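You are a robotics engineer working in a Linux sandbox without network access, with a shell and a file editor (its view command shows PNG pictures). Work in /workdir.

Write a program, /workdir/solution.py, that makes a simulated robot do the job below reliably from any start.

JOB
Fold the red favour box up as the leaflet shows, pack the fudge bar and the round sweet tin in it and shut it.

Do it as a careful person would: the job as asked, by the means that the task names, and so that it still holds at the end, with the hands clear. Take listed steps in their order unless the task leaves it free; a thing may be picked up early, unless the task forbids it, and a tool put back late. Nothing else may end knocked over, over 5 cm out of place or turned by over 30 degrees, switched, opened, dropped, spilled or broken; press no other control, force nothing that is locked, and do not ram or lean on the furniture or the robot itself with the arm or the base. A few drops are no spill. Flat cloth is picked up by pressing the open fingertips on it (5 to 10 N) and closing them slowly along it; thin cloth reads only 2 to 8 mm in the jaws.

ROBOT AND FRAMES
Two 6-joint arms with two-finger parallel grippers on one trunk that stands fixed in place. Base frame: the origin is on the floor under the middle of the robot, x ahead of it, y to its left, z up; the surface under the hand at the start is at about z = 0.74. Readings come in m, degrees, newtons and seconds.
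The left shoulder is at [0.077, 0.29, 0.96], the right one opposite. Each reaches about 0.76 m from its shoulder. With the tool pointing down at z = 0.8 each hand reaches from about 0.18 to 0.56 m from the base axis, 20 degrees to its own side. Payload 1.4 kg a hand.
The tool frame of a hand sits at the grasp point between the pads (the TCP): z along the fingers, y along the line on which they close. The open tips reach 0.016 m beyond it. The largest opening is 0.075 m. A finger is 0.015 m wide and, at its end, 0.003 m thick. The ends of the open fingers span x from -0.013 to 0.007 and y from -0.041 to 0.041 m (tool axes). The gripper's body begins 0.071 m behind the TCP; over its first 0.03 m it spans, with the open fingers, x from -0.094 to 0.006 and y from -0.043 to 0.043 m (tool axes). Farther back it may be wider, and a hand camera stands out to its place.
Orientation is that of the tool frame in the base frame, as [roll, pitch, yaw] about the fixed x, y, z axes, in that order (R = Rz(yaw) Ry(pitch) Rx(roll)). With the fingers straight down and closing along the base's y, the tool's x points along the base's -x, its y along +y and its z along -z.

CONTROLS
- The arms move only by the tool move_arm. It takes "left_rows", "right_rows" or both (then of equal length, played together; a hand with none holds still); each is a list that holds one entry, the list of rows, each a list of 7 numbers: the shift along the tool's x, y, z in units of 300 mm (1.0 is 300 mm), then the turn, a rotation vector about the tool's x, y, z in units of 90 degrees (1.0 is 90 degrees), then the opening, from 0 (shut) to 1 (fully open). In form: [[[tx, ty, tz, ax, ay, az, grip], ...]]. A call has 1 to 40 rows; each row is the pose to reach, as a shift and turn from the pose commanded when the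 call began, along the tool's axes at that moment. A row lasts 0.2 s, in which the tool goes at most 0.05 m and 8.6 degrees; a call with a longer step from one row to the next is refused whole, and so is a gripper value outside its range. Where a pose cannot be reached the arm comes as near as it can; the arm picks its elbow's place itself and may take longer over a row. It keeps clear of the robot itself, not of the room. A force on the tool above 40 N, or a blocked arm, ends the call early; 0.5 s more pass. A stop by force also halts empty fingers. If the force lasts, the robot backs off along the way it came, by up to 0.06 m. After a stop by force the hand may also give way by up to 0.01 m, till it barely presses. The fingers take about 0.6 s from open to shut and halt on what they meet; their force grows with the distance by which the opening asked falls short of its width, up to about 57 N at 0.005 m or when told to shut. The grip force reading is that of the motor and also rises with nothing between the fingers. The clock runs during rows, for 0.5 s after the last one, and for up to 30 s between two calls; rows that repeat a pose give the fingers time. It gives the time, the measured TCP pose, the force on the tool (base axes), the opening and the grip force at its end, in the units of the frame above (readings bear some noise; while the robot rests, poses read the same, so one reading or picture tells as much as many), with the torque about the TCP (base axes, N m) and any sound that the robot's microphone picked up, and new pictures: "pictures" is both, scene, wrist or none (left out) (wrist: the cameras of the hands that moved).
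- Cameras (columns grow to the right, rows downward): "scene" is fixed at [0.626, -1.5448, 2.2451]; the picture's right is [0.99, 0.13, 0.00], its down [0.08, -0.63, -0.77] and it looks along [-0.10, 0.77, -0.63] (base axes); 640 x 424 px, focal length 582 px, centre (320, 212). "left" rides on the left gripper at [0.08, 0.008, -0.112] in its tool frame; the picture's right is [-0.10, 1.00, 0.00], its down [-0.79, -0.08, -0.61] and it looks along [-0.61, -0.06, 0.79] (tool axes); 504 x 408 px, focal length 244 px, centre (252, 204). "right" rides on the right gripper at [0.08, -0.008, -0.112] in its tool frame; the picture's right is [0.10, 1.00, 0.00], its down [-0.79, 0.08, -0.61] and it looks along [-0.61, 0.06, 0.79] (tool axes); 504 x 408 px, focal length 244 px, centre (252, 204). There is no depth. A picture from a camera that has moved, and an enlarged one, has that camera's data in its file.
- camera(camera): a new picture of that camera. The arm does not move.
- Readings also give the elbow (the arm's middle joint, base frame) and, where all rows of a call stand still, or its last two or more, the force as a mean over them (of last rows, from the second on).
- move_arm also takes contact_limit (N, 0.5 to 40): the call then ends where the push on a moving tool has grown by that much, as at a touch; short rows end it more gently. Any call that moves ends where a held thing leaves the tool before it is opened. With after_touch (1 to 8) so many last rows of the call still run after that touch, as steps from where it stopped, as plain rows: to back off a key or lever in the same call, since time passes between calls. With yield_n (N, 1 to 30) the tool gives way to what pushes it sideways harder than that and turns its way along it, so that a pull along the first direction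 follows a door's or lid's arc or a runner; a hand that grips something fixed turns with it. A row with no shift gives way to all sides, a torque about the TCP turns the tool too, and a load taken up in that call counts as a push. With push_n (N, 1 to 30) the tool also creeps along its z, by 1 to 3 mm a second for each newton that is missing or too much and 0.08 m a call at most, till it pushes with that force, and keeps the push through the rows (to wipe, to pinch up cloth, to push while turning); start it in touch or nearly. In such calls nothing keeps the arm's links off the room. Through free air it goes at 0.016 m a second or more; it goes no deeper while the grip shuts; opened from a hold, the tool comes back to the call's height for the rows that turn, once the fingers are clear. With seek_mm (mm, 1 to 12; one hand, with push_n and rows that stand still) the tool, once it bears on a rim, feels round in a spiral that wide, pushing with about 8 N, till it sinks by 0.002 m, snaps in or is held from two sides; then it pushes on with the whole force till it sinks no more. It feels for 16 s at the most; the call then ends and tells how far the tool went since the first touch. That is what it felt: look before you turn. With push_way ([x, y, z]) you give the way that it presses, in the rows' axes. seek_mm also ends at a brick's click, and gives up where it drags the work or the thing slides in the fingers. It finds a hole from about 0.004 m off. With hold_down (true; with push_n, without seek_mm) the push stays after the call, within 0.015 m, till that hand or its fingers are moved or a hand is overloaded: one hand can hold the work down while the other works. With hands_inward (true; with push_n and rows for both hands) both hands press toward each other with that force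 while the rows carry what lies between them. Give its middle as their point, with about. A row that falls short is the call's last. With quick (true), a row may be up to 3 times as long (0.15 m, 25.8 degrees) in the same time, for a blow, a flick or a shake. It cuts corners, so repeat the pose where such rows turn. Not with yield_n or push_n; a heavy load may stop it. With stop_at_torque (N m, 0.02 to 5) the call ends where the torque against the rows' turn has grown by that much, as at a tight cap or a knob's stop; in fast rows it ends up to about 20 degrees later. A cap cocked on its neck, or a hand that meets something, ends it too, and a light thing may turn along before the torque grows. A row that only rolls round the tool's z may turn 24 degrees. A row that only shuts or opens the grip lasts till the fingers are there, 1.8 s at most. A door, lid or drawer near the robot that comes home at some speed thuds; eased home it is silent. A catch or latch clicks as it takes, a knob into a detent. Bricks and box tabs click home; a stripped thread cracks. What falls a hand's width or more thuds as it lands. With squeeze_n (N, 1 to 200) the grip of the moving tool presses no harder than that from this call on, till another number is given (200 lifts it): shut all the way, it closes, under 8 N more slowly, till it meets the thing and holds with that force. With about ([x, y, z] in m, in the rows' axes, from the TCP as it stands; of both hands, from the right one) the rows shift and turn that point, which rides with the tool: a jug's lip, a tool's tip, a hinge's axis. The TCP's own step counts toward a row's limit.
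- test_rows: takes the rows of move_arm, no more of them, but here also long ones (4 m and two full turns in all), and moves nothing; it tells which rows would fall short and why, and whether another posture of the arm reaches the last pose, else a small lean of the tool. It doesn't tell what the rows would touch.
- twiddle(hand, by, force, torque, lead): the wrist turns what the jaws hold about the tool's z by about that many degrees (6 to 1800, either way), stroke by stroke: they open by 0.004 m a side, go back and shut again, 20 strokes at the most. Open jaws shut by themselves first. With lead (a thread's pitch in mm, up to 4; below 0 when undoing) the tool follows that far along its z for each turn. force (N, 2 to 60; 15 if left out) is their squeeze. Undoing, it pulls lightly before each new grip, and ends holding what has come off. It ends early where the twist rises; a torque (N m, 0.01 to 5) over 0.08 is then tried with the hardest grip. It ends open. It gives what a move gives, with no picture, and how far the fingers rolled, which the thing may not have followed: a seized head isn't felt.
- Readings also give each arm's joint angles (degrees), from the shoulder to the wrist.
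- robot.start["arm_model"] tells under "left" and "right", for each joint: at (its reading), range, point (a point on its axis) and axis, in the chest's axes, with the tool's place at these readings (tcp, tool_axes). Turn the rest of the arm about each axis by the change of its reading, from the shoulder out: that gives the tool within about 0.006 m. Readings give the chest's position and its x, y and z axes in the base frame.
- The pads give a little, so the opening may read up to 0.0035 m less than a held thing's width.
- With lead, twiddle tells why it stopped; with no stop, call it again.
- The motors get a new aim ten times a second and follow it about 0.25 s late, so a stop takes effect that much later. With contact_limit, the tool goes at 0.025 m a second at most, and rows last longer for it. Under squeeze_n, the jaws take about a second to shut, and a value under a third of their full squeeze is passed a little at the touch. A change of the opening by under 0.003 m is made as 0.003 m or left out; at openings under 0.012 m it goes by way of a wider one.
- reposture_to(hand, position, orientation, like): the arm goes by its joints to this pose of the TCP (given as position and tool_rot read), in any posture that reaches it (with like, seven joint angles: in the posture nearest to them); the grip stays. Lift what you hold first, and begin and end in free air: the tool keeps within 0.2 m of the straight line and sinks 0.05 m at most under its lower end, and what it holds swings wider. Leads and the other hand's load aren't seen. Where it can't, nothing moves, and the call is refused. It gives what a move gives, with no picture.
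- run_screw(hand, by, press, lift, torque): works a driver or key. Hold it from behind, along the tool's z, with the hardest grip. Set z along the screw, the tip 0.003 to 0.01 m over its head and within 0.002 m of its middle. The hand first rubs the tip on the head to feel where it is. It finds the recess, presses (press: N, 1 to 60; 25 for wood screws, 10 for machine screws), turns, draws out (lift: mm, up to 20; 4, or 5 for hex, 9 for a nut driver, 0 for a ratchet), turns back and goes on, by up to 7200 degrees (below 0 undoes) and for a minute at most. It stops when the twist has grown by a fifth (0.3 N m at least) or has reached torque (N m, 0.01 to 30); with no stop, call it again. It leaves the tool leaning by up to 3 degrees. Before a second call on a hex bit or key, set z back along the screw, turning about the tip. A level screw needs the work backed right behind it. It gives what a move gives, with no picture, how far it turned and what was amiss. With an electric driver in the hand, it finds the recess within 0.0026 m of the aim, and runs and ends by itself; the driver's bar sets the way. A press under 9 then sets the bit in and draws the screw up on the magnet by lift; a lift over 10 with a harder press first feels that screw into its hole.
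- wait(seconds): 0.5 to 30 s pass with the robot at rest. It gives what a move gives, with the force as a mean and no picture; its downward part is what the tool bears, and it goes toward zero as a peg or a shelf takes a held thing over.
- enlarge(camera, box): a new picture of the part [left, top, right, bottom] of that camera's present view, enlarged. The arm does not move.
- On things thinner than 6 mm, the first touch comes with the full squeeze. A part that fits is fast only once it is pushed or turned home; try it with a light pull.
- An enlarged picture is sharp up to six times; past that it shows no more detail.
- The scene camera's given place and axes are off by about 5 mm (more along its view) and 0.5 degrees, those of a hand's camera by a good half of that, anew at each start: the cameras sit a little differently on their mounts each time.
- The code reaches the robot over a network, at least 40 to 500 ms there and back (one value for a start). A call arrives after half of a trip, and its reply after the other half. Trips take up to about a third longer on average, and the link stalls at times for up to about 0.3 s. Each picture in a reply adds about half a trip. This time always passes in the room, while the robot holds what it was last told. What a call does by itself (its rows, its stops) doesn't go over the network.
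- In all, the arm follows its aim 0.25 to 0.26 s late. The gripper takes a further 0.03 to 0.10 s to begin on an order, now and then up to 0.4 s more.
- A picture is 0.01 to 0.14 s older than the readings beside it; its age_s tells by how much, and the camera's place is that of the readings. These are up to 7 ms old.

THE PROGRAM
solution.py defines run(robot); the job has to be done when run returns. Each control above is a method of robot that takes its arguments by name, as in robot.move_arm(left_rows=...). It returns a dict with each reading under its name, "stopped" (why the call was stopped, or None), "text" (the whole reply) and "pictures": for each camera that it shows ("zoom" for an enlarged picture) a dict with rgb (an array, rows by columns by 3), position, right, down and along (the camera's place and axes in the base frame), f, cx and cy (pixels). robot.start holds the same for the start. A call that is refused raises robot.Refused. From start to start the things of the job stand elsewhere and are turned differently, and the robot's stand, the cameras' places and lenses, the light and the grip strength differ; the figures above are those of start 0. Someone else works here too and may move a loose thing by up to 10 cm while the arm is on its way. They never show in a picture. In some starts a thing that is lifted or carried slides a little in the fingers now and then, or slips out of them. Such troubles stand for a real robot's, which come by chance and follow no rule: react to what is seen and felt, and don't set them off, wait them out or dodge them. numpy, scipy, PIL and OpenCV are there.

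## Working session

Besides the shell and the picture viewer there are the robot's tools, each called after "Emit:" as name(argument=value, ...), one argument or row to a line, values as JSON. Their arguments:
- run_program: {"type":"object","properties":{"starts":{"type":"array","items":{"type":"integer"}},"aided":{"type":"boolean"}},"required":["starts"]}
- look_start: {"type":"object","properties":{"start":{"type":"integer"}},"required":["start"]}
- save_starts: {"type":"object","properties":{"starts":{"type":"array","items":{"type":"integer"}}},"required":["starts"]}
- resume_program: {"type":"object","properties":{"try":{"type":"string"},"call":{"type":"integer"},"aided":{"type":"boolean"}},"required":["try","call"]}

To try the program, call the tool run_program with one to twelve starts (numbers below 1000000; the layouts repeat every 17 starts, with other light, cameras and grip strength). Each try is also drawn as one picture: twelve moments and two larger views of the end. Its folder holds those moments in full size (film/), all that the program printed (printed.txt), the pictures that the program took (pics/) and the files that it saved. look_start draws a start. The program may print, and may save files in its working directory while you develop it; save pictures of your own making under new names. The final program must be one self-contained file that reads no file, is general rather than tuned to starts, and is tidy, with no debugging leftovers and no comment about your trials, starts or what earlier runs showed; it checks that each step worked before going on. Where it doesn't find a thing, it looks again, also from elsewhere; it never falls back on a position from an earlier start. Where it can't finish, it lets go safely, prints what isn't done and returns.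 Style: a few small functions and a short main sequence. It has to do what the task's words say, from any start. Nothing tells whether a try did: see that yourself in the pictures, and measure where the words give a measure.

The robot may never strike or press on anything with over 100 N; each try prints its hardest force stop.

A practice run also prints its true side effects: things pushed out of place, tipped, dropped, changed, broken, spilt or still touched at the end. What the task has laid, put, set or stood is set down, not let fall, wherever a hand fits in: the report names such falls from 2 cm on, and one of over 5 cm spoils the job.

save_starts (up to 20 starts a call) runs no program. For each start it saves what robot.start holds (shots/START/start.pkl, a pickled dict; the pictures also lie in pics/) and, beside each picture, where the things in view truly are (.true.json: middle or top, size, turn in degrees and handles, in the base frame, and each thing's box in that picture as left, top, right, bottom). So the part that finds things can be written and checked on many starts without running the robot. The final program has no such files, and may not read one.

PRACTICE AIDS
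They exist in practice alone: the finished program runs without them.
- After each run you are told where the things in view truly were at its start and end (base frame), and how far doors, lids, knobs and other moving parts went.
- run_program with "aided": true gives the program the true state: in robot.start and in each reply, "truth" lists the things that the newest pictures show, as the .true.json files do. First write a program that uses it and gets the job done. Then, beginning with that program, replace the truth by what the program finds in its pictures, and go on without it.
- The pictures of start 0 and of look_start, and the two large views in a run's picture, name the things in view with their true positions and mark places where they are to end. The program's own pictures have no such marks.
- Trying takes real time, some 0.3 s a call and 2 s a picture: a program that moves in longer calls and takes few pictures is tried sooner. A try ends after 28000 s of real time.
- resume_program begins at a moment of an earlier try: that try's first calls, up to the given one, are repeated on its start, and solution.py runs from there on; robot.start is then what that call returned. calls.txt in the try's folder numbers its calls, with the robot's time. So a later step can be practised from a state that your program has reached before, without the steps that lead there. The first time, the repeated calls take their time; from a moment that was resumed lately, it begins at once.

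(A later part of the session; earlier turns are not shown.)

```bash
cd /workdir/dev; cat src/a_geom.py src/c_motion.py
```

```text
"""Fold the red favour box as its leaflet shows, pack the fudge and the tin, and shut it.

Lengths are in metres and angles in degrees. Poses are 4 x 4 matrices. The box frame lies in the
middle of the floor panel, with x to the box's right, y toward the lid and z up.
"""
from collections import namedtuple

import cv2
import numpy as np
from numpy.linalg import inv, norm
from scipy import ndimage
from scipy.spatial.distance import cdist
from scipy.spatial.transform import Rotation

TABLE = 0.74
CARD = 0.0028
TIP = 0.016
JAWS = 0.075
X, Y, Z = np.eye(3)


class Failed(Exception):
    """A step did not work."""


# ---------------------------------------------------------------- poses

def sin(angle):
    return np.sin(np.radians(angle))


def cos(angle):
    return np.cos(np.radians(angle))


def bearing(y, x):
    return np.degrees(np.arctan2(y, x))


def unit(v):
    return v / (norm(v, axis=-1, keepdims=True) + 1e-12)


def pose(place=(0, 0, 0), turn=(0, 0, 0)):
    """The pose with this place and this rotation vector."""
    T = np.eye(4)
    T[:3, :3] = cv2.Rodrigues(np.radians(turn))[0]
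    T[:3, 3] = place
    return T


def spin(axis, angle):
    """The pose, or array of poses, that turns about this axis."""
    K = np.zeros((4, 4))
    K[:3, :3] = [(0, -axis[2], axis[1]), (axis[2], 0, -axis[0]), (-axis[1], axis[0], 0)]
    return np.eye(4) + np.multiply.outer(sin(angle), K) + np.multiply.outer(1 - cos(angle), K @ K)


def turn_of(T):
    return Rotation.from_matrix(T[:3, :3]).as_rotvec(degrees=True)


def apply(T, points):
    return np.asarray(points) @ np.swapaxes(T[..., :3, :3], -1, -2) + T[..., :3, 3]


def blend(A, B, share):
    T = A @ pose(turn=share * turn_of(inv(A) @ B))
    T[:3, 3] += share * (B - A)[:3, 3]
    return T


def hand_at(place, along, camera, point=(0, 0, TIP)):
    """The tool pose that has `point` at `place`, the fingers `along` and the camera on that side."""
    z = unit(np.array(along, float))
    y = unit(np.cross(z, camera))
    T = np.eye(4)
    T[:3, :3] = np.stack([np.cross(y, z), y, z], 1)
    T[:3, 3] = place - T[:3, :3] @ point
    return T


# ---------------------------------------------------------------- the arms' geometry

LINK_SHIFTS = [pose((x, 0, z)) for x, z in ((0, 0), (0.02, 0), (0, 0.264), (-0.06, 0.245), (0, 0.074), (0, 0))]
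LINK_AXES = np.array([Z, Y, Y, Y, X, Z])
WRIST = np.array([-0.044, 0, -0.1663])
MASSES = np.array([0, 1.47, 0.98, 0.47, 0.4, 0.7])
CENTRES = np.array([(0, 0, 0), (0, 0, 0.132), (-0.054, 0, 0.122), (0.05, 0, 0.06), (0, 0, 0), (0, 0, 0.07)])
LOWEST = np.array([-140, -85, 20, -87, -87, -117])
HIGHEST = np.array([140, 115, 173, 87, 87, 117])
FOOT = {"left": np.array([0.06, 0.3, 0.96]), "right": np.array([0.06, -0.3, 0.96])}


def link_poses(hand, joints):
    """The poses of the six joints and of the tool."""
    poses = [pose(FOOT[hand])]
    for shift, axis, angle in zip(LINK_SHIFTS, LINK_AXES, np.moveaxis(joints, -1, 0)):
        poses.append(poses[-1] @ shift @ spin(axis, angle))
    return np.stack(poses[1:] + [poses[-1] @ pose(-WRIST)], -3)


def joint_torques(links, point, force):
    """What a force on this point does about each joint."""
    axes = (links[..., :6, :3, :3] @ LINK_AXES[..., None])[..., 0]
    return (np.cross(point[..., None, :] - links[..., :6, :3, 3], force) * axes).sum(-1)


def joints_for(hand, T):
    """The joint angles that put the tool at T; out of reach the arm is left stretched."""
    x, y, z = np.moveaxis(apply(T, WRIST) - FOOT[hand], -1, 0)
    swing = bearing(y, x)
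    R = spin(Z, -swing) @ T
    pitch = (bearing(R[..., 0, 2], R[..., 2, 2]) + 30) % 360 - 30
    lean, roll = bearing(-R[..., 1, 2], np.hypot(R[..., 1, 0], R[..., 1, 1])), bearing(R[..., 1, 0], R[..., 1, 1])
    out, up = np.hypot(x, y) - 0.02 - 0.074 * sin(pitch), z - 0.074 * cos(pitch)
    upper, fore = 0.264, np.hypot(0.06, 0.245)
    bend = np.degrees(np.arccos(np.clip((out**2 + up**2 - upper**2 - fore**2) / (2 * upper * fore), -1, 1)))
    shoulder = bearing(out, up) - bearing(fore * sin(bend), upper + fore * cos(bend))
    elbow = bend + bearing(0.06, 0.245)
    return np.stack([swing, shoulder, elbow, pitch - shoulder - elbow, lean, roll], -1)


def true_tool(hand, joints, errors):
    """Where the tool is at these motor angles, given the errors of its foot, its joints and their sag."""
    links = link_poses(hand, joints)
    centres = np.array([apply(T, centre) for T, centre in zip(links, CENTRES)])
    load = MASSES @ np.tril(joint_torques(links, centres, -9.81 * Z))
    tool = link_poses(hand, joints + errors[6:12] + errors[12:18] * load)[-1]
    return pose(FOOT[hand] + errors[:3], errors[3:6]) @ pose(-FOOT[hand]) @ tool


# ---------------------------------------------------------------- the box's geometry

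Panel = namedtuple("Panel", "parent hinge outline")


def cut_panel(parent, at, outward, outline):
    """A panel of the flat blank (mm). Its hinge frame has x along the crease and y out over the panel."""
    y = np.array([*outward, 0.0])
    hinge = pose(np.array([*at, 0]) / 1000)
    hinge[:3, :2] = np.stack([np.cross(y, Z), y], 1)
    corners = cv2.convexHull(np.float32(outline))[:, 0] / 1000
    return Panel(parent, hinge, np.c_[corners, np.zeros(len(corners))])


def cut_blank():
    def across(*half):
        return [(side * x, y) for x, y in half for side in (1, -1)]

    panels = {
        "floor": cut_panel(None, (0, 0), (0, 1), across((108.2, -66.5), (108.2, 66.5))),
        "front wall": cut_panel("floor", (0, -66.5), (0, -1), across((106.3, -66.5), (106.3, -131.4))),
        "back wall": cut_panel("floor", (0, 66.5), (0, 1), across((106.3, 66.5), (106.3, 131.4))),
        "lid": cut_panel("back wall", (0, 131.4), (0, 1), across((97.3, 131.4), (97.3, 260.7))),
        "tuck flap": cut_panel("lid", (0, 260.7), (0, 1), across(
            (92.5, 260.7), (92.5, 298), (89.6, 309), (81.5, 317), (70.5, 320))),
    }
    ear = [(105, 70), (163.5, 70), (167.4, 74), (167.4, 113), (142.6, 126.7), (105, 129.2)]
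    wing = [(97, 134.5), (107, 136.2), (115, 140), (124, 146.6), (136, 160.2), (153, 188.6), (153, 235), (97, 254.6)]
    for side, sign in (("right", 1), ("left", -1)):
        for name, parent, at, outline in (
                ("front ear", "front wall", (105, -66.5), [(x, -y) for x, y in ear]),
                ("back ear", "back wall", (105, 66.5), ear),
                ("outer wall", "floor", (108.2, 0), [(108.2, 68), (173.3, 68), (173.3, -68), (108.2, -68)]),
                ("wall top", f"{side} outer wall", (173.3, 0), [(173.3, 63.7), (180.2, 63.7), (180.2, -63.7), (173.3, -63.7)]),
                ("inner wall", f"{side} wall top", (180.2, 0), [(180.2, 63.7), (243.5, 60.6), (243.5, -60.6), (180.2, -63.7)]),
                ("lid wing", "lid", (97, 131.4), wing)):
            panels[f"{side} {name}"] = cut_panel(parent, (sign * at[0], at[1]), (sign, 0), np.array(outline) * (sign, 1))
    return panels


PANELS = cut_blank()
CREASES = list(PANELS)[1:]


def panel_poses(floor, angles):
    """For each panel, the pose that carries it from the flat blank to where it is."""
    poses = {"floor": floor}
    for name, angle in zip(CREASES, angles):
        parent, hinge, _ = PANELS[name]
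        poses[name] = poses[parent] @ pose(hinge[:3, 3], angle * hinge[:3, 0]) @ pose(-hinge[:3, 3])
    return poses


# ---------------------------------------------------------------- moving the arms

STIFFNESS = np.array([400, 400, 400, 22, 15, 15])
SLACK = np.array([0.05, 0.25, 0.2, 0.5, 0.55, 0.5])
BEAM = np.array([(-0.2, -0.49, 0.82), (0.15, 0.49, 0.93)])
JOINT_MARGIN = np.array([20, 20, 20, 20, 35, 15])
NO_FORCE = np.zeros(3)


def hull_balls():
    """Balls that cover an arm: the link of each, how it moves with the jaws, its centre and its radius."""
    rods = [(1, 0, (0, 0, 150, 42), (0, 0, 264, 42)), (2, 0, (-60, 0, 40, 38), (-60, 0, 245, 38)),
            (3, 0, (-45, 0, 10, 34), (-60, 0, 74, 34)), (4, 0, (0, 0, -10, 33), (0, 0, 55, 33)),
            (6, 0, (0, 0, -112, 13), (60, 0, -112, 13)), (6, 0, (85, -4, -120, 26), (85, 4, -120, 26))]
    rods += [(6, 0, (x, -29, -86, 16), (x, 29, -86, 16)) for x in (-8, -44, -80)]
    finger = [((3.5, 1, 9, 2.3), (3, 3, -10, 3.3)), ((-7, 1, 10, 2.3), (-22, 3, -10, 3.3)),
              ((2, 4, -16, 4), (-3, 10, -45, 9)), ((-27, 4, -16, 4), (-54, 10, -45, 9)),
              ((-9, 3, -10, 3.3), (-28, 10, -45, 9)), ((-4, 10, -60, 10), (-85, 10, -60, 10))]
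    rods += [(6, side, *np.multiply(ends, (1, side, 1, 1))) for side in (1, -1) for ends in finger]
    balls = np.array([(link, side, *ball / 1000) for link, side, a, b in rods
                      for ball in np.linspace(a, b, 2 + int(1.1 * norm(np.subtract(a, b)) / (a[3] + b[3])))])
    return balls[:, 0].astype(int), balls[:, 1], balls[:, 2:5], balls[:, 5]


BALL_LINK, BALL_SIDE, BALL_CENTRE, BALL_RADIUS = hull_balls()
BALL_MARGIN = np.where(BALL_SIDE, 0.2 * norm(BALL_CENTRE - TIP * Z, axis=1) - 0.001, 0.02).clip(max=0.02)


def hull(hand, joints, width):
    links = link_poses(hand, joints)[..., BALL_LINK, :3, :]
    return (links[..., :3] @ (BALL_CENTRE + np.outer(BALL_SIDE * width / 2, Y))[..., None])[..., 0] + links[..., 3]


def distance_to_panel(name, T, points):
    points, outline = apply(inv(T), points), PANELS[name].outline
    out = unit(np.cross(np.roll(outline, -1, 0) - outline, Z))
    beside = (out @ points.T - (outline * out).sum(1)[:, None]).max(0).clip(0)
    return np.hypot(beside, points[:, 2]) - CARD / 2


ATTITUDES = np.array([spin(Z, side) @ spin(Y, 180 - tilt) @ spin(Z, roll + side) for tilt in range(0, 100, 12)
                      for side in np.arange(0, 360, 360 / max(1, round(30 * sin(tilt)))) for roll in range(0, 360, 20)])
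Step = namedtuple("Step", "poses panels force jaws held", defaults=(NO_FORCE, 0, None))


def tips_at(place, attitudes=ATTITUDES):
    """Tool poses that have the fingertips' middle at this place."""
    return pose(place) @ attitudes @ pose(-TIP * Z)


def closing_along(axis):
    """The attitudes that have the tool's y, along which the jaws close, on this axis."""
    along = np.cross(axis, Z + 0.01 * X)
    return hand_at((0, 0, 0), along, np.cross(axis, along), (0, 0, 0)) @ spin(Y, np.arange(0, 360, 4))


class Arm:
    """One arm. It takes true tool poses and allows for its errors, its joints' friction and their softness."""

    def __init__(self, rig, hand):
        self.rig, self.hand = rig, hand
        self.jaws = self.width
        self.restart(self.reading())

    def restart(self, command):
        self.command, self.aim = command, joints_for(self.hand, command)
        self.slack, self.preload = np.zeros(6), np.zeros(6)

    def reading(self):
        readings = self.rig.readings
        turn = Rotation.from_euler("xyz", readings[self.hand + "_tool_rot"], degrees=True)
        return pose(readings[self.hand + "_position"], turn.as_rotvec(degrees=True))

    @property
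    def width(self):
        return self.rig.readings[self.hand + "_gripper_width"]

    @property
    def joints(self):
        return joints_for(self.hand, self.reading())

    @property
    def tool(self):
        return self.rig.tracker.tool(self.hand, self.joints)

    @property
    def goal(self):
        return self.rig.tracker.tool(self.hand, self.aim)

    def solve(self, T):
        """The motor angles at which the tool is truly at T."""
        joints = joints_for(self.hand, T)
        for _ in range(4):
            offset = inv(self.rig.tracker.tool(self.hand, joints)) @ link_poses(self.hand, joints)[-1]
            joints = joints_for(self.hand, T @ offset)
        return joints

    def move(self, poses, force=NO_FORCE, jaws=None, point=(0, 0, TIP), pace=0.02, **options):
        """Go through the poses in straight lines, leaning on `point` of the tool with `force`.

        Force, jaws and point are given once or for each pose.
        """
        n = len(poses)
        rows, before = [], self.goal
        for T, push, width, at in zip(poses, np.broadcast_to(force, (n, 3)),
                                      np.broadcast_to(self.jaws if jaws is None else jaws, n), np.broadcast_to(point, (n, 3))):
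            preload = np.degrees(joint_torques(link_poses(self.hand, self.solve(T)), apply(T, at), push) / STIFFNESS)
            way = max(norm((T - before)[:3, 3]), 0.003 * abs(self.solve(T) - self.solve(before)).max())
            for share in np.linspace(0, 1, 2 + int(way / pace))[1:]:
                rows.append((self.solve(blend(before, T, share)), self.preload + share * (preload - self.preload),
                             self.jaws + share * (width - self.jaws)))
            before, self.preload, self.jaws = T, preload, width
        self.follow(rows, **options)

    def trim(self):
        """Make up for what the joints fell short of their aim."""
        miss = self.aim - self.joints
        self.preload = self.preload + miss
        self.slack = np.clip(self.slack + 2 * miss, -SLACK, SLACK)
        self.follow([(self.aim, self.preload, self.jaws)])

    def follow(self, rows, **options):
        """Run rows of joint angles, joint preload and jaw width."""
        steps = [(self.command, 0)]
        for joints, preload, width in rows:
            self.slack, self.aim = np.clip(self.slack + 4 * (joints - self.aim), -SLACK, SLACK), joints
            A, B = steps[-1][0], link_poses(self.hand, np.clip(joints + self.slack + preload, LOWEST, HIGHEST))[-1]
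            parts = 1 + int(max(norm((B - A)[:3, 3]) / 0.048, norm(turn_of(inv(A) @ B)) / 8.3))
            steps += [(blend(A, B, (i + 1) / parts), width) for i in range(parts)]
        for first in range(1, len(steps), 40):
            batch = steps[first:first + 40]
            rows = [np.r_[D[:3, 3] / 0.3, turn_of(D) / 90, np.clip(width / JAWS, 0, 1)].tolist()
                    for T, width in batch for D in [inv(self.command) @ T]]
            reply = self.rig.call("move_arm", **{self.hand + "_rows": [rows]}, **options)
            self.command = batch[-1][0]
            if reply["stopped"] or "approached as far" in reply["text"]:
                self.restart(self.reading())
                raise Failed(f"the {self.hand} hand was stopped on its way")

    def shift(self, by, **options):
        self.move([pose(by) @ self.goal], **options)

    def gaps(self, joints, width, panels):
        """How far each ball of this arm is from the card, and from the other arm, the table and the robot's beam."""
        other, big = self.rig.other(self), BALL_RADIUS > 0.005
        others = hull(other.hand, joints_for(other.hand, other.tool), other.width)[big]
        balls = hull(self.hand, joints, width).reshape(-1, 3)
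        card = [distance_to_panel(name, T, balls) for name, T in panels.items()]
        hard = [(cdist(balls, others) - BALL_RADIUS[big]).min(1) - 0.015, norm(balls - balls.clip(*BEAM), axis=1),
                balls[:, 2] - TABLE]
        return np.reshape([np.min(card, 0), np.min(hard, 0)], (2, -1, len(BALL_RADIUS))) - BALL_RADIUS

    def strain(self, step):
        """The joint angles for each pose of a step, and its costs: in the joints, near card and near hard things."""
        poses = pose(-0.003 * unit(step.force) * (not step.held)) @ step.poses
        joints = joints_for(self.hand, poses)
        give = np.degrees(joint_torques(link_poses(self.hand, joints), apply(poses, TIP * Z), step.force) / STIFFNESS)
        motors = joints + give - self.rig.tracker.state[ERRORS[self.hand]][6:12]
        room = (np.minimum(motors - LOWEST, HIGHEST - motors) / JOINT_MARGIN).min(1)
        costs = np.zeros((3, len(joints)))
        costs[0] = np.where(room > 0, 60 * (1 - room).clip(0)**4 + (give**2).sum(1) / 30, 1e4)
        gaps = self.gaps(joints[room > 0], max(step.jaws, CARD), step.panels)
        if step.held is not None:
            gaps[0][:, BALL_SIDE != 0] += BALL_MARGIN[BALL_SIDE != 0]
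        costs[1:, room > 0] = [[30], [300]] * ((BALL_MARGIN - gaps) / (BALL_MARGIN + 0.002)).max(2).clip(0)**4
        return joints, costs

    def plan(self, steps):
        """Choose one pose of each step so that the arm is at ease all the way and turns little."""
        total, before, trail = np.zeros(1), self.aim[None], []
        for step in steps:
            joints, costs = self.strain(step)
            good = np.sort(np.argsort(costs.sum(0))[:500])
            turn = cdist(joints[good], before, "sqeuclidean") / (25 if trail else 150)**2
            ways = total + turn + turn**2 / 2
            if step.held:
                ways[~np.eye(len(good), dtype=bool)] = np.inf
            total, before = ways.min(1) + costs.sum(0)[good], joints[good]
            trail.append((step.poses[good], costs.T[good], ways.argmin(1)))
        best, chosen = total.argmin(), []
        for poses, costs, source in reversed(trail):
            chosen.insert(0, (poses[best], costs[best]))
            best = source[best]
        return [np.array(column) for column in zip(*chosen)]

    def route(self, end, width):
        """A short way through free air to these joint angles, as a list of joint angles."""
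        rng, panels = np.random.default_rng(0), self.rig.panels()
        ends = np.array([self.aim, end])
        errors = np.array([joints_for(self.hand, self.rig.tracker.tool(self.hand, joints)) for joints in ends]) - ends
        least = self.gaps(ends + errors, width, panels).min((0, 2)) - 0.002

        def line(a, b):
            sweep = norm(np.subtract(*hull(self.hand, np.array([a, a + 0.01 * (b - a)]), 0)), axis=1).max() * 100
            return np.linspace(a, b, 2 + int(max(sweep / 0.025, abs(b - a).max() / 8)))[1:]

        def near(joints):
            shift = rng.normal((0, 0, 0.08), 0.07)
            return np.clip(joints_for(self.hand, pose(shift) @ link_poses(self.hand, joints)[-1]), LOWEST, HIGHEST)

        def free(way):
            far = abs(way[:, None] - ends).max(2)
            gaps = self.gaps(way + errors[far.argmin(1)], width, panels).min((0, 2))
            return (gaps > (least + 0.0007 * far).min(1).clip(max=0.02)).all()

        ways = [[]] + [[near(self.aim + rng.random(6) * (end - self.aim))] for _ in range(100)]
        ways += [[near(self.aim), near(end)] for _ in range(200)]
        ways = [np.concatenate([line(a, b) for a, b in zip([self.aim, *way], [*way, end])]) for way in ways]
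        for way in filter(free, sorted(ways, key=len)):
            return way
        raise Failed(f"there is no free way for the {self.hand} hand")

    def travel(self, T, jaws=JAWS):
        """Go to T through free air."""
        end = self.solve(T)
        if (end < LOWEST).any() or (end > HIGHEST).any():
            raise Failed(f"the {self.hand} hand cannot reach its place")
        way = self.route(end, max(jaws, self.jaws))
        self.jaws, self.preload = jaws, np.zeros(6)
        self.follow([(joints, self.preload, jaws) for joints in way])

    def synchronise(self):
        """Tell the robot the present pose outright, so that rows count from a known command."""
        T = self.reading()
        self.rig.call("reposture_to", hand=self.hand, position=T[:3, 3].tolist(),
                      orientation=list(self.rig.readings[self.hand + "_tool_rot"]))
        self.restart(T)

    def shoot(self):
        picture = self.rig.call("camera", camera=self.hand)["pictures"][self.hand]
        return Shot(self.hand, self.joints, self.width, picture["rgb"], picture["f"], centre_of(picture))


def centre_of(picture):
    return np.array([picture["cx"], picture["cy"]]) - 0.5


def camera_of(picture):
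    axes = Rotation.from_matrix(np.stack([picture["right"], picture["down"], picture["along"]], 1))
    return pose(picture["position"], axes.as_rotvec(degrees=True))


class Rig:
    """The robot with its two arms and what it knows of the box."""

    def __init__(self, robot):
        self.robot, self.readings = robot, dict(robot.start)
        self.left, self.right = self.arms = Arm(self, "left"), Arm(self, "right")
        self.tracker = Tracker({arm.hand: inv(arm.reading()) @ camera_of(robot.start["pictures"][arm.hand])
                                for arm in self.arms})

    def call(self, control, **arguments):
        reply = getattr(self.robot, control)(**arguments)
        self.readings.update(reply)
        return reply

    def other(self, arm):
        return self.right if arm is self.left else self.left

    def panels(self, angles=None):
        """The poses of the panels as they are, or as they would be with some creases at other angles."""
        return panel_poses(self.box, [(angles or {}).get(name, self.tracker.angle(name)) for name in CREASES])

    @property
    def box(self):
        return self.tracker.box()

    def hinge(self, crease):
        """The crease's frame: x along it, y over the unfolded panel, z the way that it folds."""
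        return self.panels()[PANELS[crease].parent] @ PANELS[crease].hinge
```

```bash
cd /workdir/dev; cat exp.py
```

```text
def see(arm,keep=False):
    t=arm.rig.tracker;shot=arm.shoot();t.reset(JITTER,JITTER_SPREAD,0)
    t.state,t.doubt,due,ok=t.fit(shot,t.state);save(overlay(t,shot,t.state,due,ok),'z' if keep else 'o')
    print(DEV['n'],'see',arm.hand[0],ok.sum(),due.sum(),(t.state[:2]*1000),t.state[5].round(1),*[f"{abbr(c)}:{t.angle(c):.0f}" for c in CREASES if abs(t.angle(c))>1.4],'true',tstr(True))
def moved(rig,mm=5,deg=2,**ang):
    t=rig.tracker;t.reset([0,1,5],[mm/1000,mm/1000,deg])
    for i,c in enumerate(CREASES):
        if abbr(c) in ang: t.reset([6+i],8,tang(c) if ang[abbr(c)] is None else ang[abbr(c)])
def down(arm,place,yaw=0,tilt=(0,0)):
    out=unit((place-FOOT[arm.hand])*(1,1,0));side=np.cross(Z,out)
    return hand_at(place,-Z+out*np.tan(np.radians(tilt[0]))+side*np.tan(np.radians(tilt[1])),-out*cos(yaw)-side*sin(yaw))
def park(arm): arm.travel(down(arm,np.array([.3,.33 if arm.hand=='left' else -.25,1.0])))
def st_cal(rig):
    DEV.pop('off',0)
    t=rig.tracker;t.state[:2]=tbox()[:2,3];t.state[5]=turn_of(tbox())[2]
    for a in rig.arms: a.synchronise()
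    park(rig.left)
    for a,views in((rig.right,[((.36,.04,.9),0,(35,0)),((.3,.05,.87),55,(25,10)),((.4,.05,.87),-55,(25,-10))]),(rig.left,[((.38,.2,.92),0,(25,0)),((.36,.15,.87),70,(0,25)),((.38,.28,.87),-70,(0,-25))])):
        for p,yaw,tilt in views: a.travel(down(a,np.array(p),yaw,tilt));see(a)
        if a is rig.right: park(a)
def sync(rig):
    t=rig.tracker;off=DEV.setdefault('off',t.state[:2]-tbox()[:2,3]);t.state[:2]=tbox()[:2,3]+off;t.state[5]=turn_of(tbox())[2];t.state[ANGLES]=[tang(c) for c in CREASES]
def look(arm,keep=False):
    rig=arm.rig;t=rig.tracker;shot=arm.shoot();sync(rig)
    if keep: save(shot.rgb)
def pinch(a,c,x,lean,cs,cycles):
    rig=a.rig;pt=lambda w:(.004,cs*w/2,TIP)
    def P(roll,w): return rig.hinge(c)@pose((x,-.005,CARD/2),roll*X)@hand_at((0,0,0),(-cs*sin(lean),0,-cos(lean)),cs*X,pt(w))
    a.travel(pose(.05*Z)@P(-1.6,JAWS));look(a)
    for k in range(cycles):
        a.move([pose(.006*Z)@P(-1.6,JAWS)],pace=.035);a.trim()
        a.move([P(-1.6,JAWS)]*2,force=[0*Z,-22*Z],point=pt(.06))
        w=apply(inv(PANELS[c].hinge),PANELS[c].outline)[:,1].max()+.004
        a.move([P(-1.6,w)],force=-22*Z,point=pt(.06),jaws=w-.02,squeeze_n=14);w=a.width;show(a,'squeezed',pt(w))
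        a.move([P(r,w) for r in(5,25,47)],force=-20*Z,point=pt(w));show(a,'rolled',pt(a.width))
        a.move([P(47,JAWS)]*2,force=[-8*Z,0*Z],point=pt(JAWS),jaws=JAWS,squeeze_n=200)
    a.move([pose(.05*Z)@P(20,JAWS)],pace=.035);show(a,'pinched');sync(rig)
def bend(a,c,angles,start,**kw):
    H=a.rig.hinge(c);G=inv(H@pose(turn=start*X))@a.goal
    a.move([H@pose(turn=k*X)@G for k in angles],**kw)
def tip(rig,p,u,cam): return rig.box@hand_at(np.array(p)/1000,-np.array(u,float),cam)
def hold(b,T,n=22): b.travel(pose(.04*Z)@T,jaws=0);b.move([T,T],force=[0*Z,-n*Z]);show(b,'hold')
def off(b,by=.05*Z): b.move([b.tool,pose(by)@b.tool])
def carry(a,x,y,yaw):
    rig=a.rig;sync(rig);G=pose((x,y,TABLE+CARD/2),yaw*Z);a.move([G@inv(rig.box)@a.goal],force=-2*Z,pace=.015);show(a,'carried');sync(rig)
def settle(a,c):
    """The held wall lies between the pads: move the box to match; returns the wall's angle."""
    rig=a.rig;t=rig.tracker;H=rig.hinge(c);T=inv(H)@a.tool;n=T[:3,1]*np.sign(T[1,1])
    B=H@pose((T[0,3],(T[:3,3]-T[0,3]*X)@n/n[1],0),np.degrees(np.arctan2(-n[0],n[1]))*Z)@pose(-T[0,3]*X)@inv(H)@rig.box
    t.state[:2]=B[:2,3];t.state[5]=turn_of(B)[2];k=90+np.degrees(np.arcsin(n[2]));t.state[6+CREASES.index(c)]=k
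    a.preload=a.preload+a.aim-a.joints;a.aim=a.joints
    print('settle',(t.state[:2]-DEV['off'])*1000,t.state[5].round(1),round(k),tstr(1));return k
def st_front(rig):
    a=rig.left;sync(rig);c='front wall'
    pinch(a,c,-.06,15,1,2)
    G=lambda k,r=.028:rig.hinge(c)@pose(turn=(k-90)*X)@hand_at((-.06,0,r),(-sin(15),0,-cos(15)),X)
    out=rig.hinge(c)[:3,1];a.move([pose(.028*out+.04*Z)@G(75,.014),pose(.028*out)@G(75,.014)])
    a.move([pose(.03*out)@G(75,.014),G(75,.028),G(75,.028)],jaws=[.045,0,0],pace=.008);show(a,'closed')
    k=settle(a,c)
    bend(a,c,[90,115,143],k,force=[-3*Z,-5*Z,-12*Z]);rig.call('wait',seconds=3);show(a,'over');bend(a,c,[110,85],143);show(a,'back');settle(a,c)
    x,y=rig.box[:2,3];carry(a,.365,.245,-66)
    a.move([a.goal,pose(.09*Z)@a.goal],jaws=JAWS);look(a);show(a,'free')
def crease_length(c):
    l=apply(inv(PANELS[c].hinge),PANELS[c].outline);return np.ptp(l[abs(l[:,1])<1e-4,0])
def torque(rig,c,k): return 1.3*crease_length(c)*np.radians(np.clip(k-rig.tracker.angle(c)+5,0,26+k/3))
def touch(rig,panel,xy,angles,n=0,off=0):
    P=rig.panels(angles);T=P[panel];return Step(tips_at(apply(T,np.r_[xy,-1.4-off]/1000)),P,n*T[:3,2])
def free(rig,p,angles=None): return Step(tips_at(apply(rig.box,np.array(p)/1000)),rig.panels(angles))
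def plan(a,steps,tag=''):
    P,c=a.plan(steps);print('plan',tag,a.hand[0],*[f'{i}:'+''.join(f'{n}{v:.0f}' for n,v in zip('jch',r) if v>3) for i,r in enumerate(c) if r.max()>3]);return P
def go(a,steps,P,i=0,j=None,pace=.012,**kw): a.move(P[i:j],force=[s.force for s in steps[i:j]],jaws=[s.jaws for s in steps[i:j]],pace=pace,**kw)
def press(b,xy,n,states,away):
    rig=b.rig;p=apply(rig.box,np.r_[xy,1.4]/1000);A=ATTITUDES[ATTITUDES[:,:3,2]@rig.box[:3,:3]@unit(np.array(away,float))<-cos(14)];P=tips_at(p,A)
    c=np.array([b.strain(Step(P,rig.panels(s),-8*Z))[1].sum(0) for s in states]);i=c.sum(0).argmin();print('press',b.hand[0],c[:,i].round());T=P[i]
    b.travel(pose(.02*Z)@T@pose(-.02*Z),jaws=0);b.move([T,T],force=[0*Z,-n*Z]);show(b,'hold')
def off(b): T=b.tool;b.move([T,pose(.02*Z)@T@pose(-.02*Z)])
def view(rig,eye=(-.1,.7,.35),**k): zoom(rig,(0,.03,.06),.22,eye)
def st_lift(rig):
    pinch(rig.left,'left lid wing',.08,25,-1,1)
def fork(place,normal,panels,n=0,jaws=JAWS,deep=0):
    d=ATTITUDES[:,:3,1]@normal
    return Step(tips_at(place,ATTITUDES[SIDE*d>.8])@pose(SIDE*jaws/2*Y+deep*Z),panels,n*normal,jaws,False if deep else None)
def clamp(rig,panel,xy,angles,force=NO_FORCE,jaws=0,held=True,back=0):
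    P=rig.panels(angles);return Step(P[panel]@tips_at(np.r_[xy,0]/1000,closing_along(SIDE*Z))@pose(-back*Z),P,force,jaws,held)
def dirs(rig,P): print((-P[:,:3,2]@rig.box[:3,:3]*10).T.round().astype(int))
def st_back(rig):
    a,b=rig.left,rig.right;c='back wall';w='left lid wing';B=rig.box
    press(b,(40,0),25,[{},{c:95}],(.7,-.1,.7))
    S=[fork(apply(B,np.array(p)/1000),Z,rig.panels({w:v})) for p,v in(((-175,205,35),18),((-165,205,6),18),((-135,205,4),40))]
    for x,k,l in((-125,5,1),(-97,10,4),(-97,22,10),(-97,36,16),(-97,52,20),(-97,66,22)):
        P=rig.panels({c:k,'lid':l,w:35});S.append(fork(apply(P['lid'],np.array((x,202,-1.4))/1000),P['lid'][:3,2],P,torque(rig,c,k)/.135,JAWS,.02))
    F=lambda k:B[:3,:3]@(0,-sin(k),cos(k))*torque(rig,c,k)/.065
    S+=[clamp(rig,'lid',(-78,198),{c:k,'lid':l,w:0},f,held=k!=70) for k,l,f in((70,20,0*Z),(95,-3,F(95)),(100,-3,F(100)-12*Z),(122,-3,F(122)-10*Z),(143,-3,-12*Z),(110,0,-Z),(80,0,0*Z))]
    P=plan(a,S);a.travel(P[0]);look(a);go(a,S,P,1,2);a.trim()
    for i,j in((2,5),(5,9),(9,10),(10,12),(12,14),(14,16)):
        go(a,S,P,i,j);show(a,j);j in(14,) and view(rig)
        if j==12: off(b);sync(rig);park(b);rig.tracker.state[:2]=B[:2,3]
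    carry(a,.38,.23,-90);a.move([a.goal],jaws=.06);sync(rig);park(a);look(a)
def sweep(a,c,xy,k1,back=True,panel=None):
    rig=a.rig;k0=rig.tracker.angle(c);r=apply(inv(PANELS[c].hinge),np.r_[xy,0]/1000)[1]
    S=[touch(rig,c,xy,{},0,15)]+[touch(rig,c,xy,{c:k},torque(rig,c,k)/r) for k in np.linspace(k0,k1,2+int((k1-k0)/22))]
    rest=.67*(k1-32)+5;S+=[touch(rig,c,xy,{c:(k1+rest)/2},0,3),touch(rig,c,xy,{c:rest},0,10)]
    P=plan(a,S,c);a.travel(P[0],jaws=0);go(a,S,P,1,-2,.02);show(a,'swept');LOCAL(rig) and view(rig,(0,-.25,.75));go(a,S,P,-2,None,.02);look(a);show(a)
def st_ears(rig):
    for side,s,a in(('left',-1,rig.left),('right',1,rig.right)):
        b=rig.other(a);press(b,(-s*40,0),12,[{}],(-s*.5,-.1,.8))
        for end,e in(('back',1),('front',-1)): sweep(a,f'{side} {end} ear',(s*150,e*102),135)
        off(b);park(a);park(b)
SIDE=-1
BOX=(.38,.23,-90)
def cheat(rig,**ang):
    s=rig.robot;s.d.joint('floor').qpos[:]=np.r_[BOX[:2],TABLE+CARD/2,cos(BOX[2]/2),0,0,sin(BOX[2]/2)]
    for c,i in zip(CREASES,s.ci):
        if abbr(c) in ang: s.d.qpos[i]=np.radians(ang[abbr(c)]);s.m.qpos_spring[i]=np.radians(ang[abbr(c)]-5)
    rig.call('wait',seconds=.5);sync(rig)
def st_w(rig): sync(rig);park(rig.left);cheat(rig,fw=78,bw=78,llw=10)
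def leaning(rig,away,tol=14): return ATTITUDES[ATTITUDES[:,:3,2]@rig.box[:3,:3]@unit(np.array(away,float))<-cos(tol)]
def chain(side,o,t,i): return {f'{side} outer wall':o,f'{side} wall top':t,f'{side} inner wall':i,**({f'{side} {e} ear':90 for e in('front','back')} if o>70 else {})}
def raise_side(a,side,s):
    rig=a.rig;B=rig.box;inw=-s*B[:3,0];A=leaning(rig,(s*.5,-.15,.85),16)
    at=lambda x,z,f,ang=None:Step(tips_at(apply(B,np.array((s*x,0,z))/1000),A),rig.panels(ang),f)
    S=[at(258,30,0*Z),at(254,3,0*Z),at(254,-1.4,-6*Z),at(246,-1.4,-5*Z+8*inw),at(245,12,6*inw),at(238,35,5*inw,chain(side,10,5,5))]
    S+=[touch(rig,f'{side} inner wall',(s*x,0),chain(side,*k),n) for x,k,n in((235,(22,10,10),2),(222,(40,14,12),2),(205,(62,14,10),2),(190,(80,10,6),2.5),(185,(97,8,4),3),(195,(70,0,0),0))]
    S+=[touch(rig,f'{side} inner wall',(s*225,0),chain(side,44,0,0),0,10)]
    P=plan(a,S,side);a.travel(P[0],jaws=0);go(a,S,P,1,2);a.trim()
    for i,j in((2,4),(4,6),(6,8),(8,11),(11,13)): go(a,S,P,i,j);show(a,j)
    look(a)
def finger(place,other,jaws,tol,panels,force,sg):
    A=closing_along(sg*other) if tol==0 else ATTITUDES[sg*ATTITUDES[:,:3,1]@other>cos(tol)]
    return Step(tips_at(place,A)@pose(sg*jaws/2*Y),panels,force,jaws,False if tol==0 else None)
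def either(a,make,tag):
    S=min((make(sg) for sg in(1,-1)),key=lambda S:a.plan(S)[1].sum());return S,plan(a,S,tag)
def roll_side(a,side,s):
    rig=a.rig;B=rig.box;out=s*B[:3,0];n=f'{side} inner wall'
    def make(sg):
        S=[]
        for x,k,off,jaws,tol,f in((212,None,12,0,70,(0,0)),(212,(60,5,5),0,0.02,60,(-1,0)),(212,(80,15,13),0,.06,45,(-2,-1)),(213,(92,30,27),0,.07,30,(-2,-3)),(214,(92,47,43),0,.06,20,(-2,-4)),(216,(92,62,56),0,.045,0,(-1,-5))):
            P=rig.panels(k and chain(side,*k));S.append(finger(apply(P[n],np.array((s*x,0,-1.4-off))/1000),out,jaws,tol,P,f[0]*out+f[1]*Z,sg))
        for x,z,jaws,k,f in((76,36,.036,(72,66),-5),(82,26,.028,(80,73),-5),(100,24,.01,(90,90),-5)):
            S.append(finger(apply(B,np.array((s*x,0,z))/1000),out,jaws,0,rig.panels(chain(side,90,*k)),f*Z,sg))
        return S
    S,P=either(a,make,side);dirs(rig,P);a.travel(P[0],jaws=0)
    for i,j in((1,4),(4,5),(5,6),(6,7),(7,8),(8,9)): go(a,S,P,i,j);show(a,j);LOCAL(rig) and j>4 and j!=8 and zoom(rig,(s*.1,0,.04),.08,(-s*.05,-.2,.07))
    a.move([P[-1]]*3,force=-6*Z,jaws=0);show(a,'nipped');zoom(rig,(s*.1,0,.04),.08,(-s*.05,-.2,.07))
    a.move([P[-1],pose(.06*Z)@P[-1]@pose(-.01*Z)],jaws=.04);look(a,not LOCAL(rig));show(a,'free')
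def st_sides(rig):
    for side,s,a in(('left',-1,rig.left),('right',1,rig.right)):
        b=rig.other(a);press(b,(-s*45,0),15,[{}],(-s*.5,-.1,.8));raise_side(a,side,s)
        if s<0: off(b);park(a);park(b)
def st_rollr(rig): roll_side(rig.right,'right',1);off(rig.left);park(rig.right);park(rig.left)
def st_rolll(rig): press(rig.right,(30,0),15,[{}],(.5,-.1,.8));roll_side(rig.left,'left',-1);off(rig.right);park(rig.right);park(rig.left)
def st_h(rig):
    cheat(rig,row=44,low=44);press(rig.left,(-55,0),15,[{}],(-.5,-.1,.8))
```

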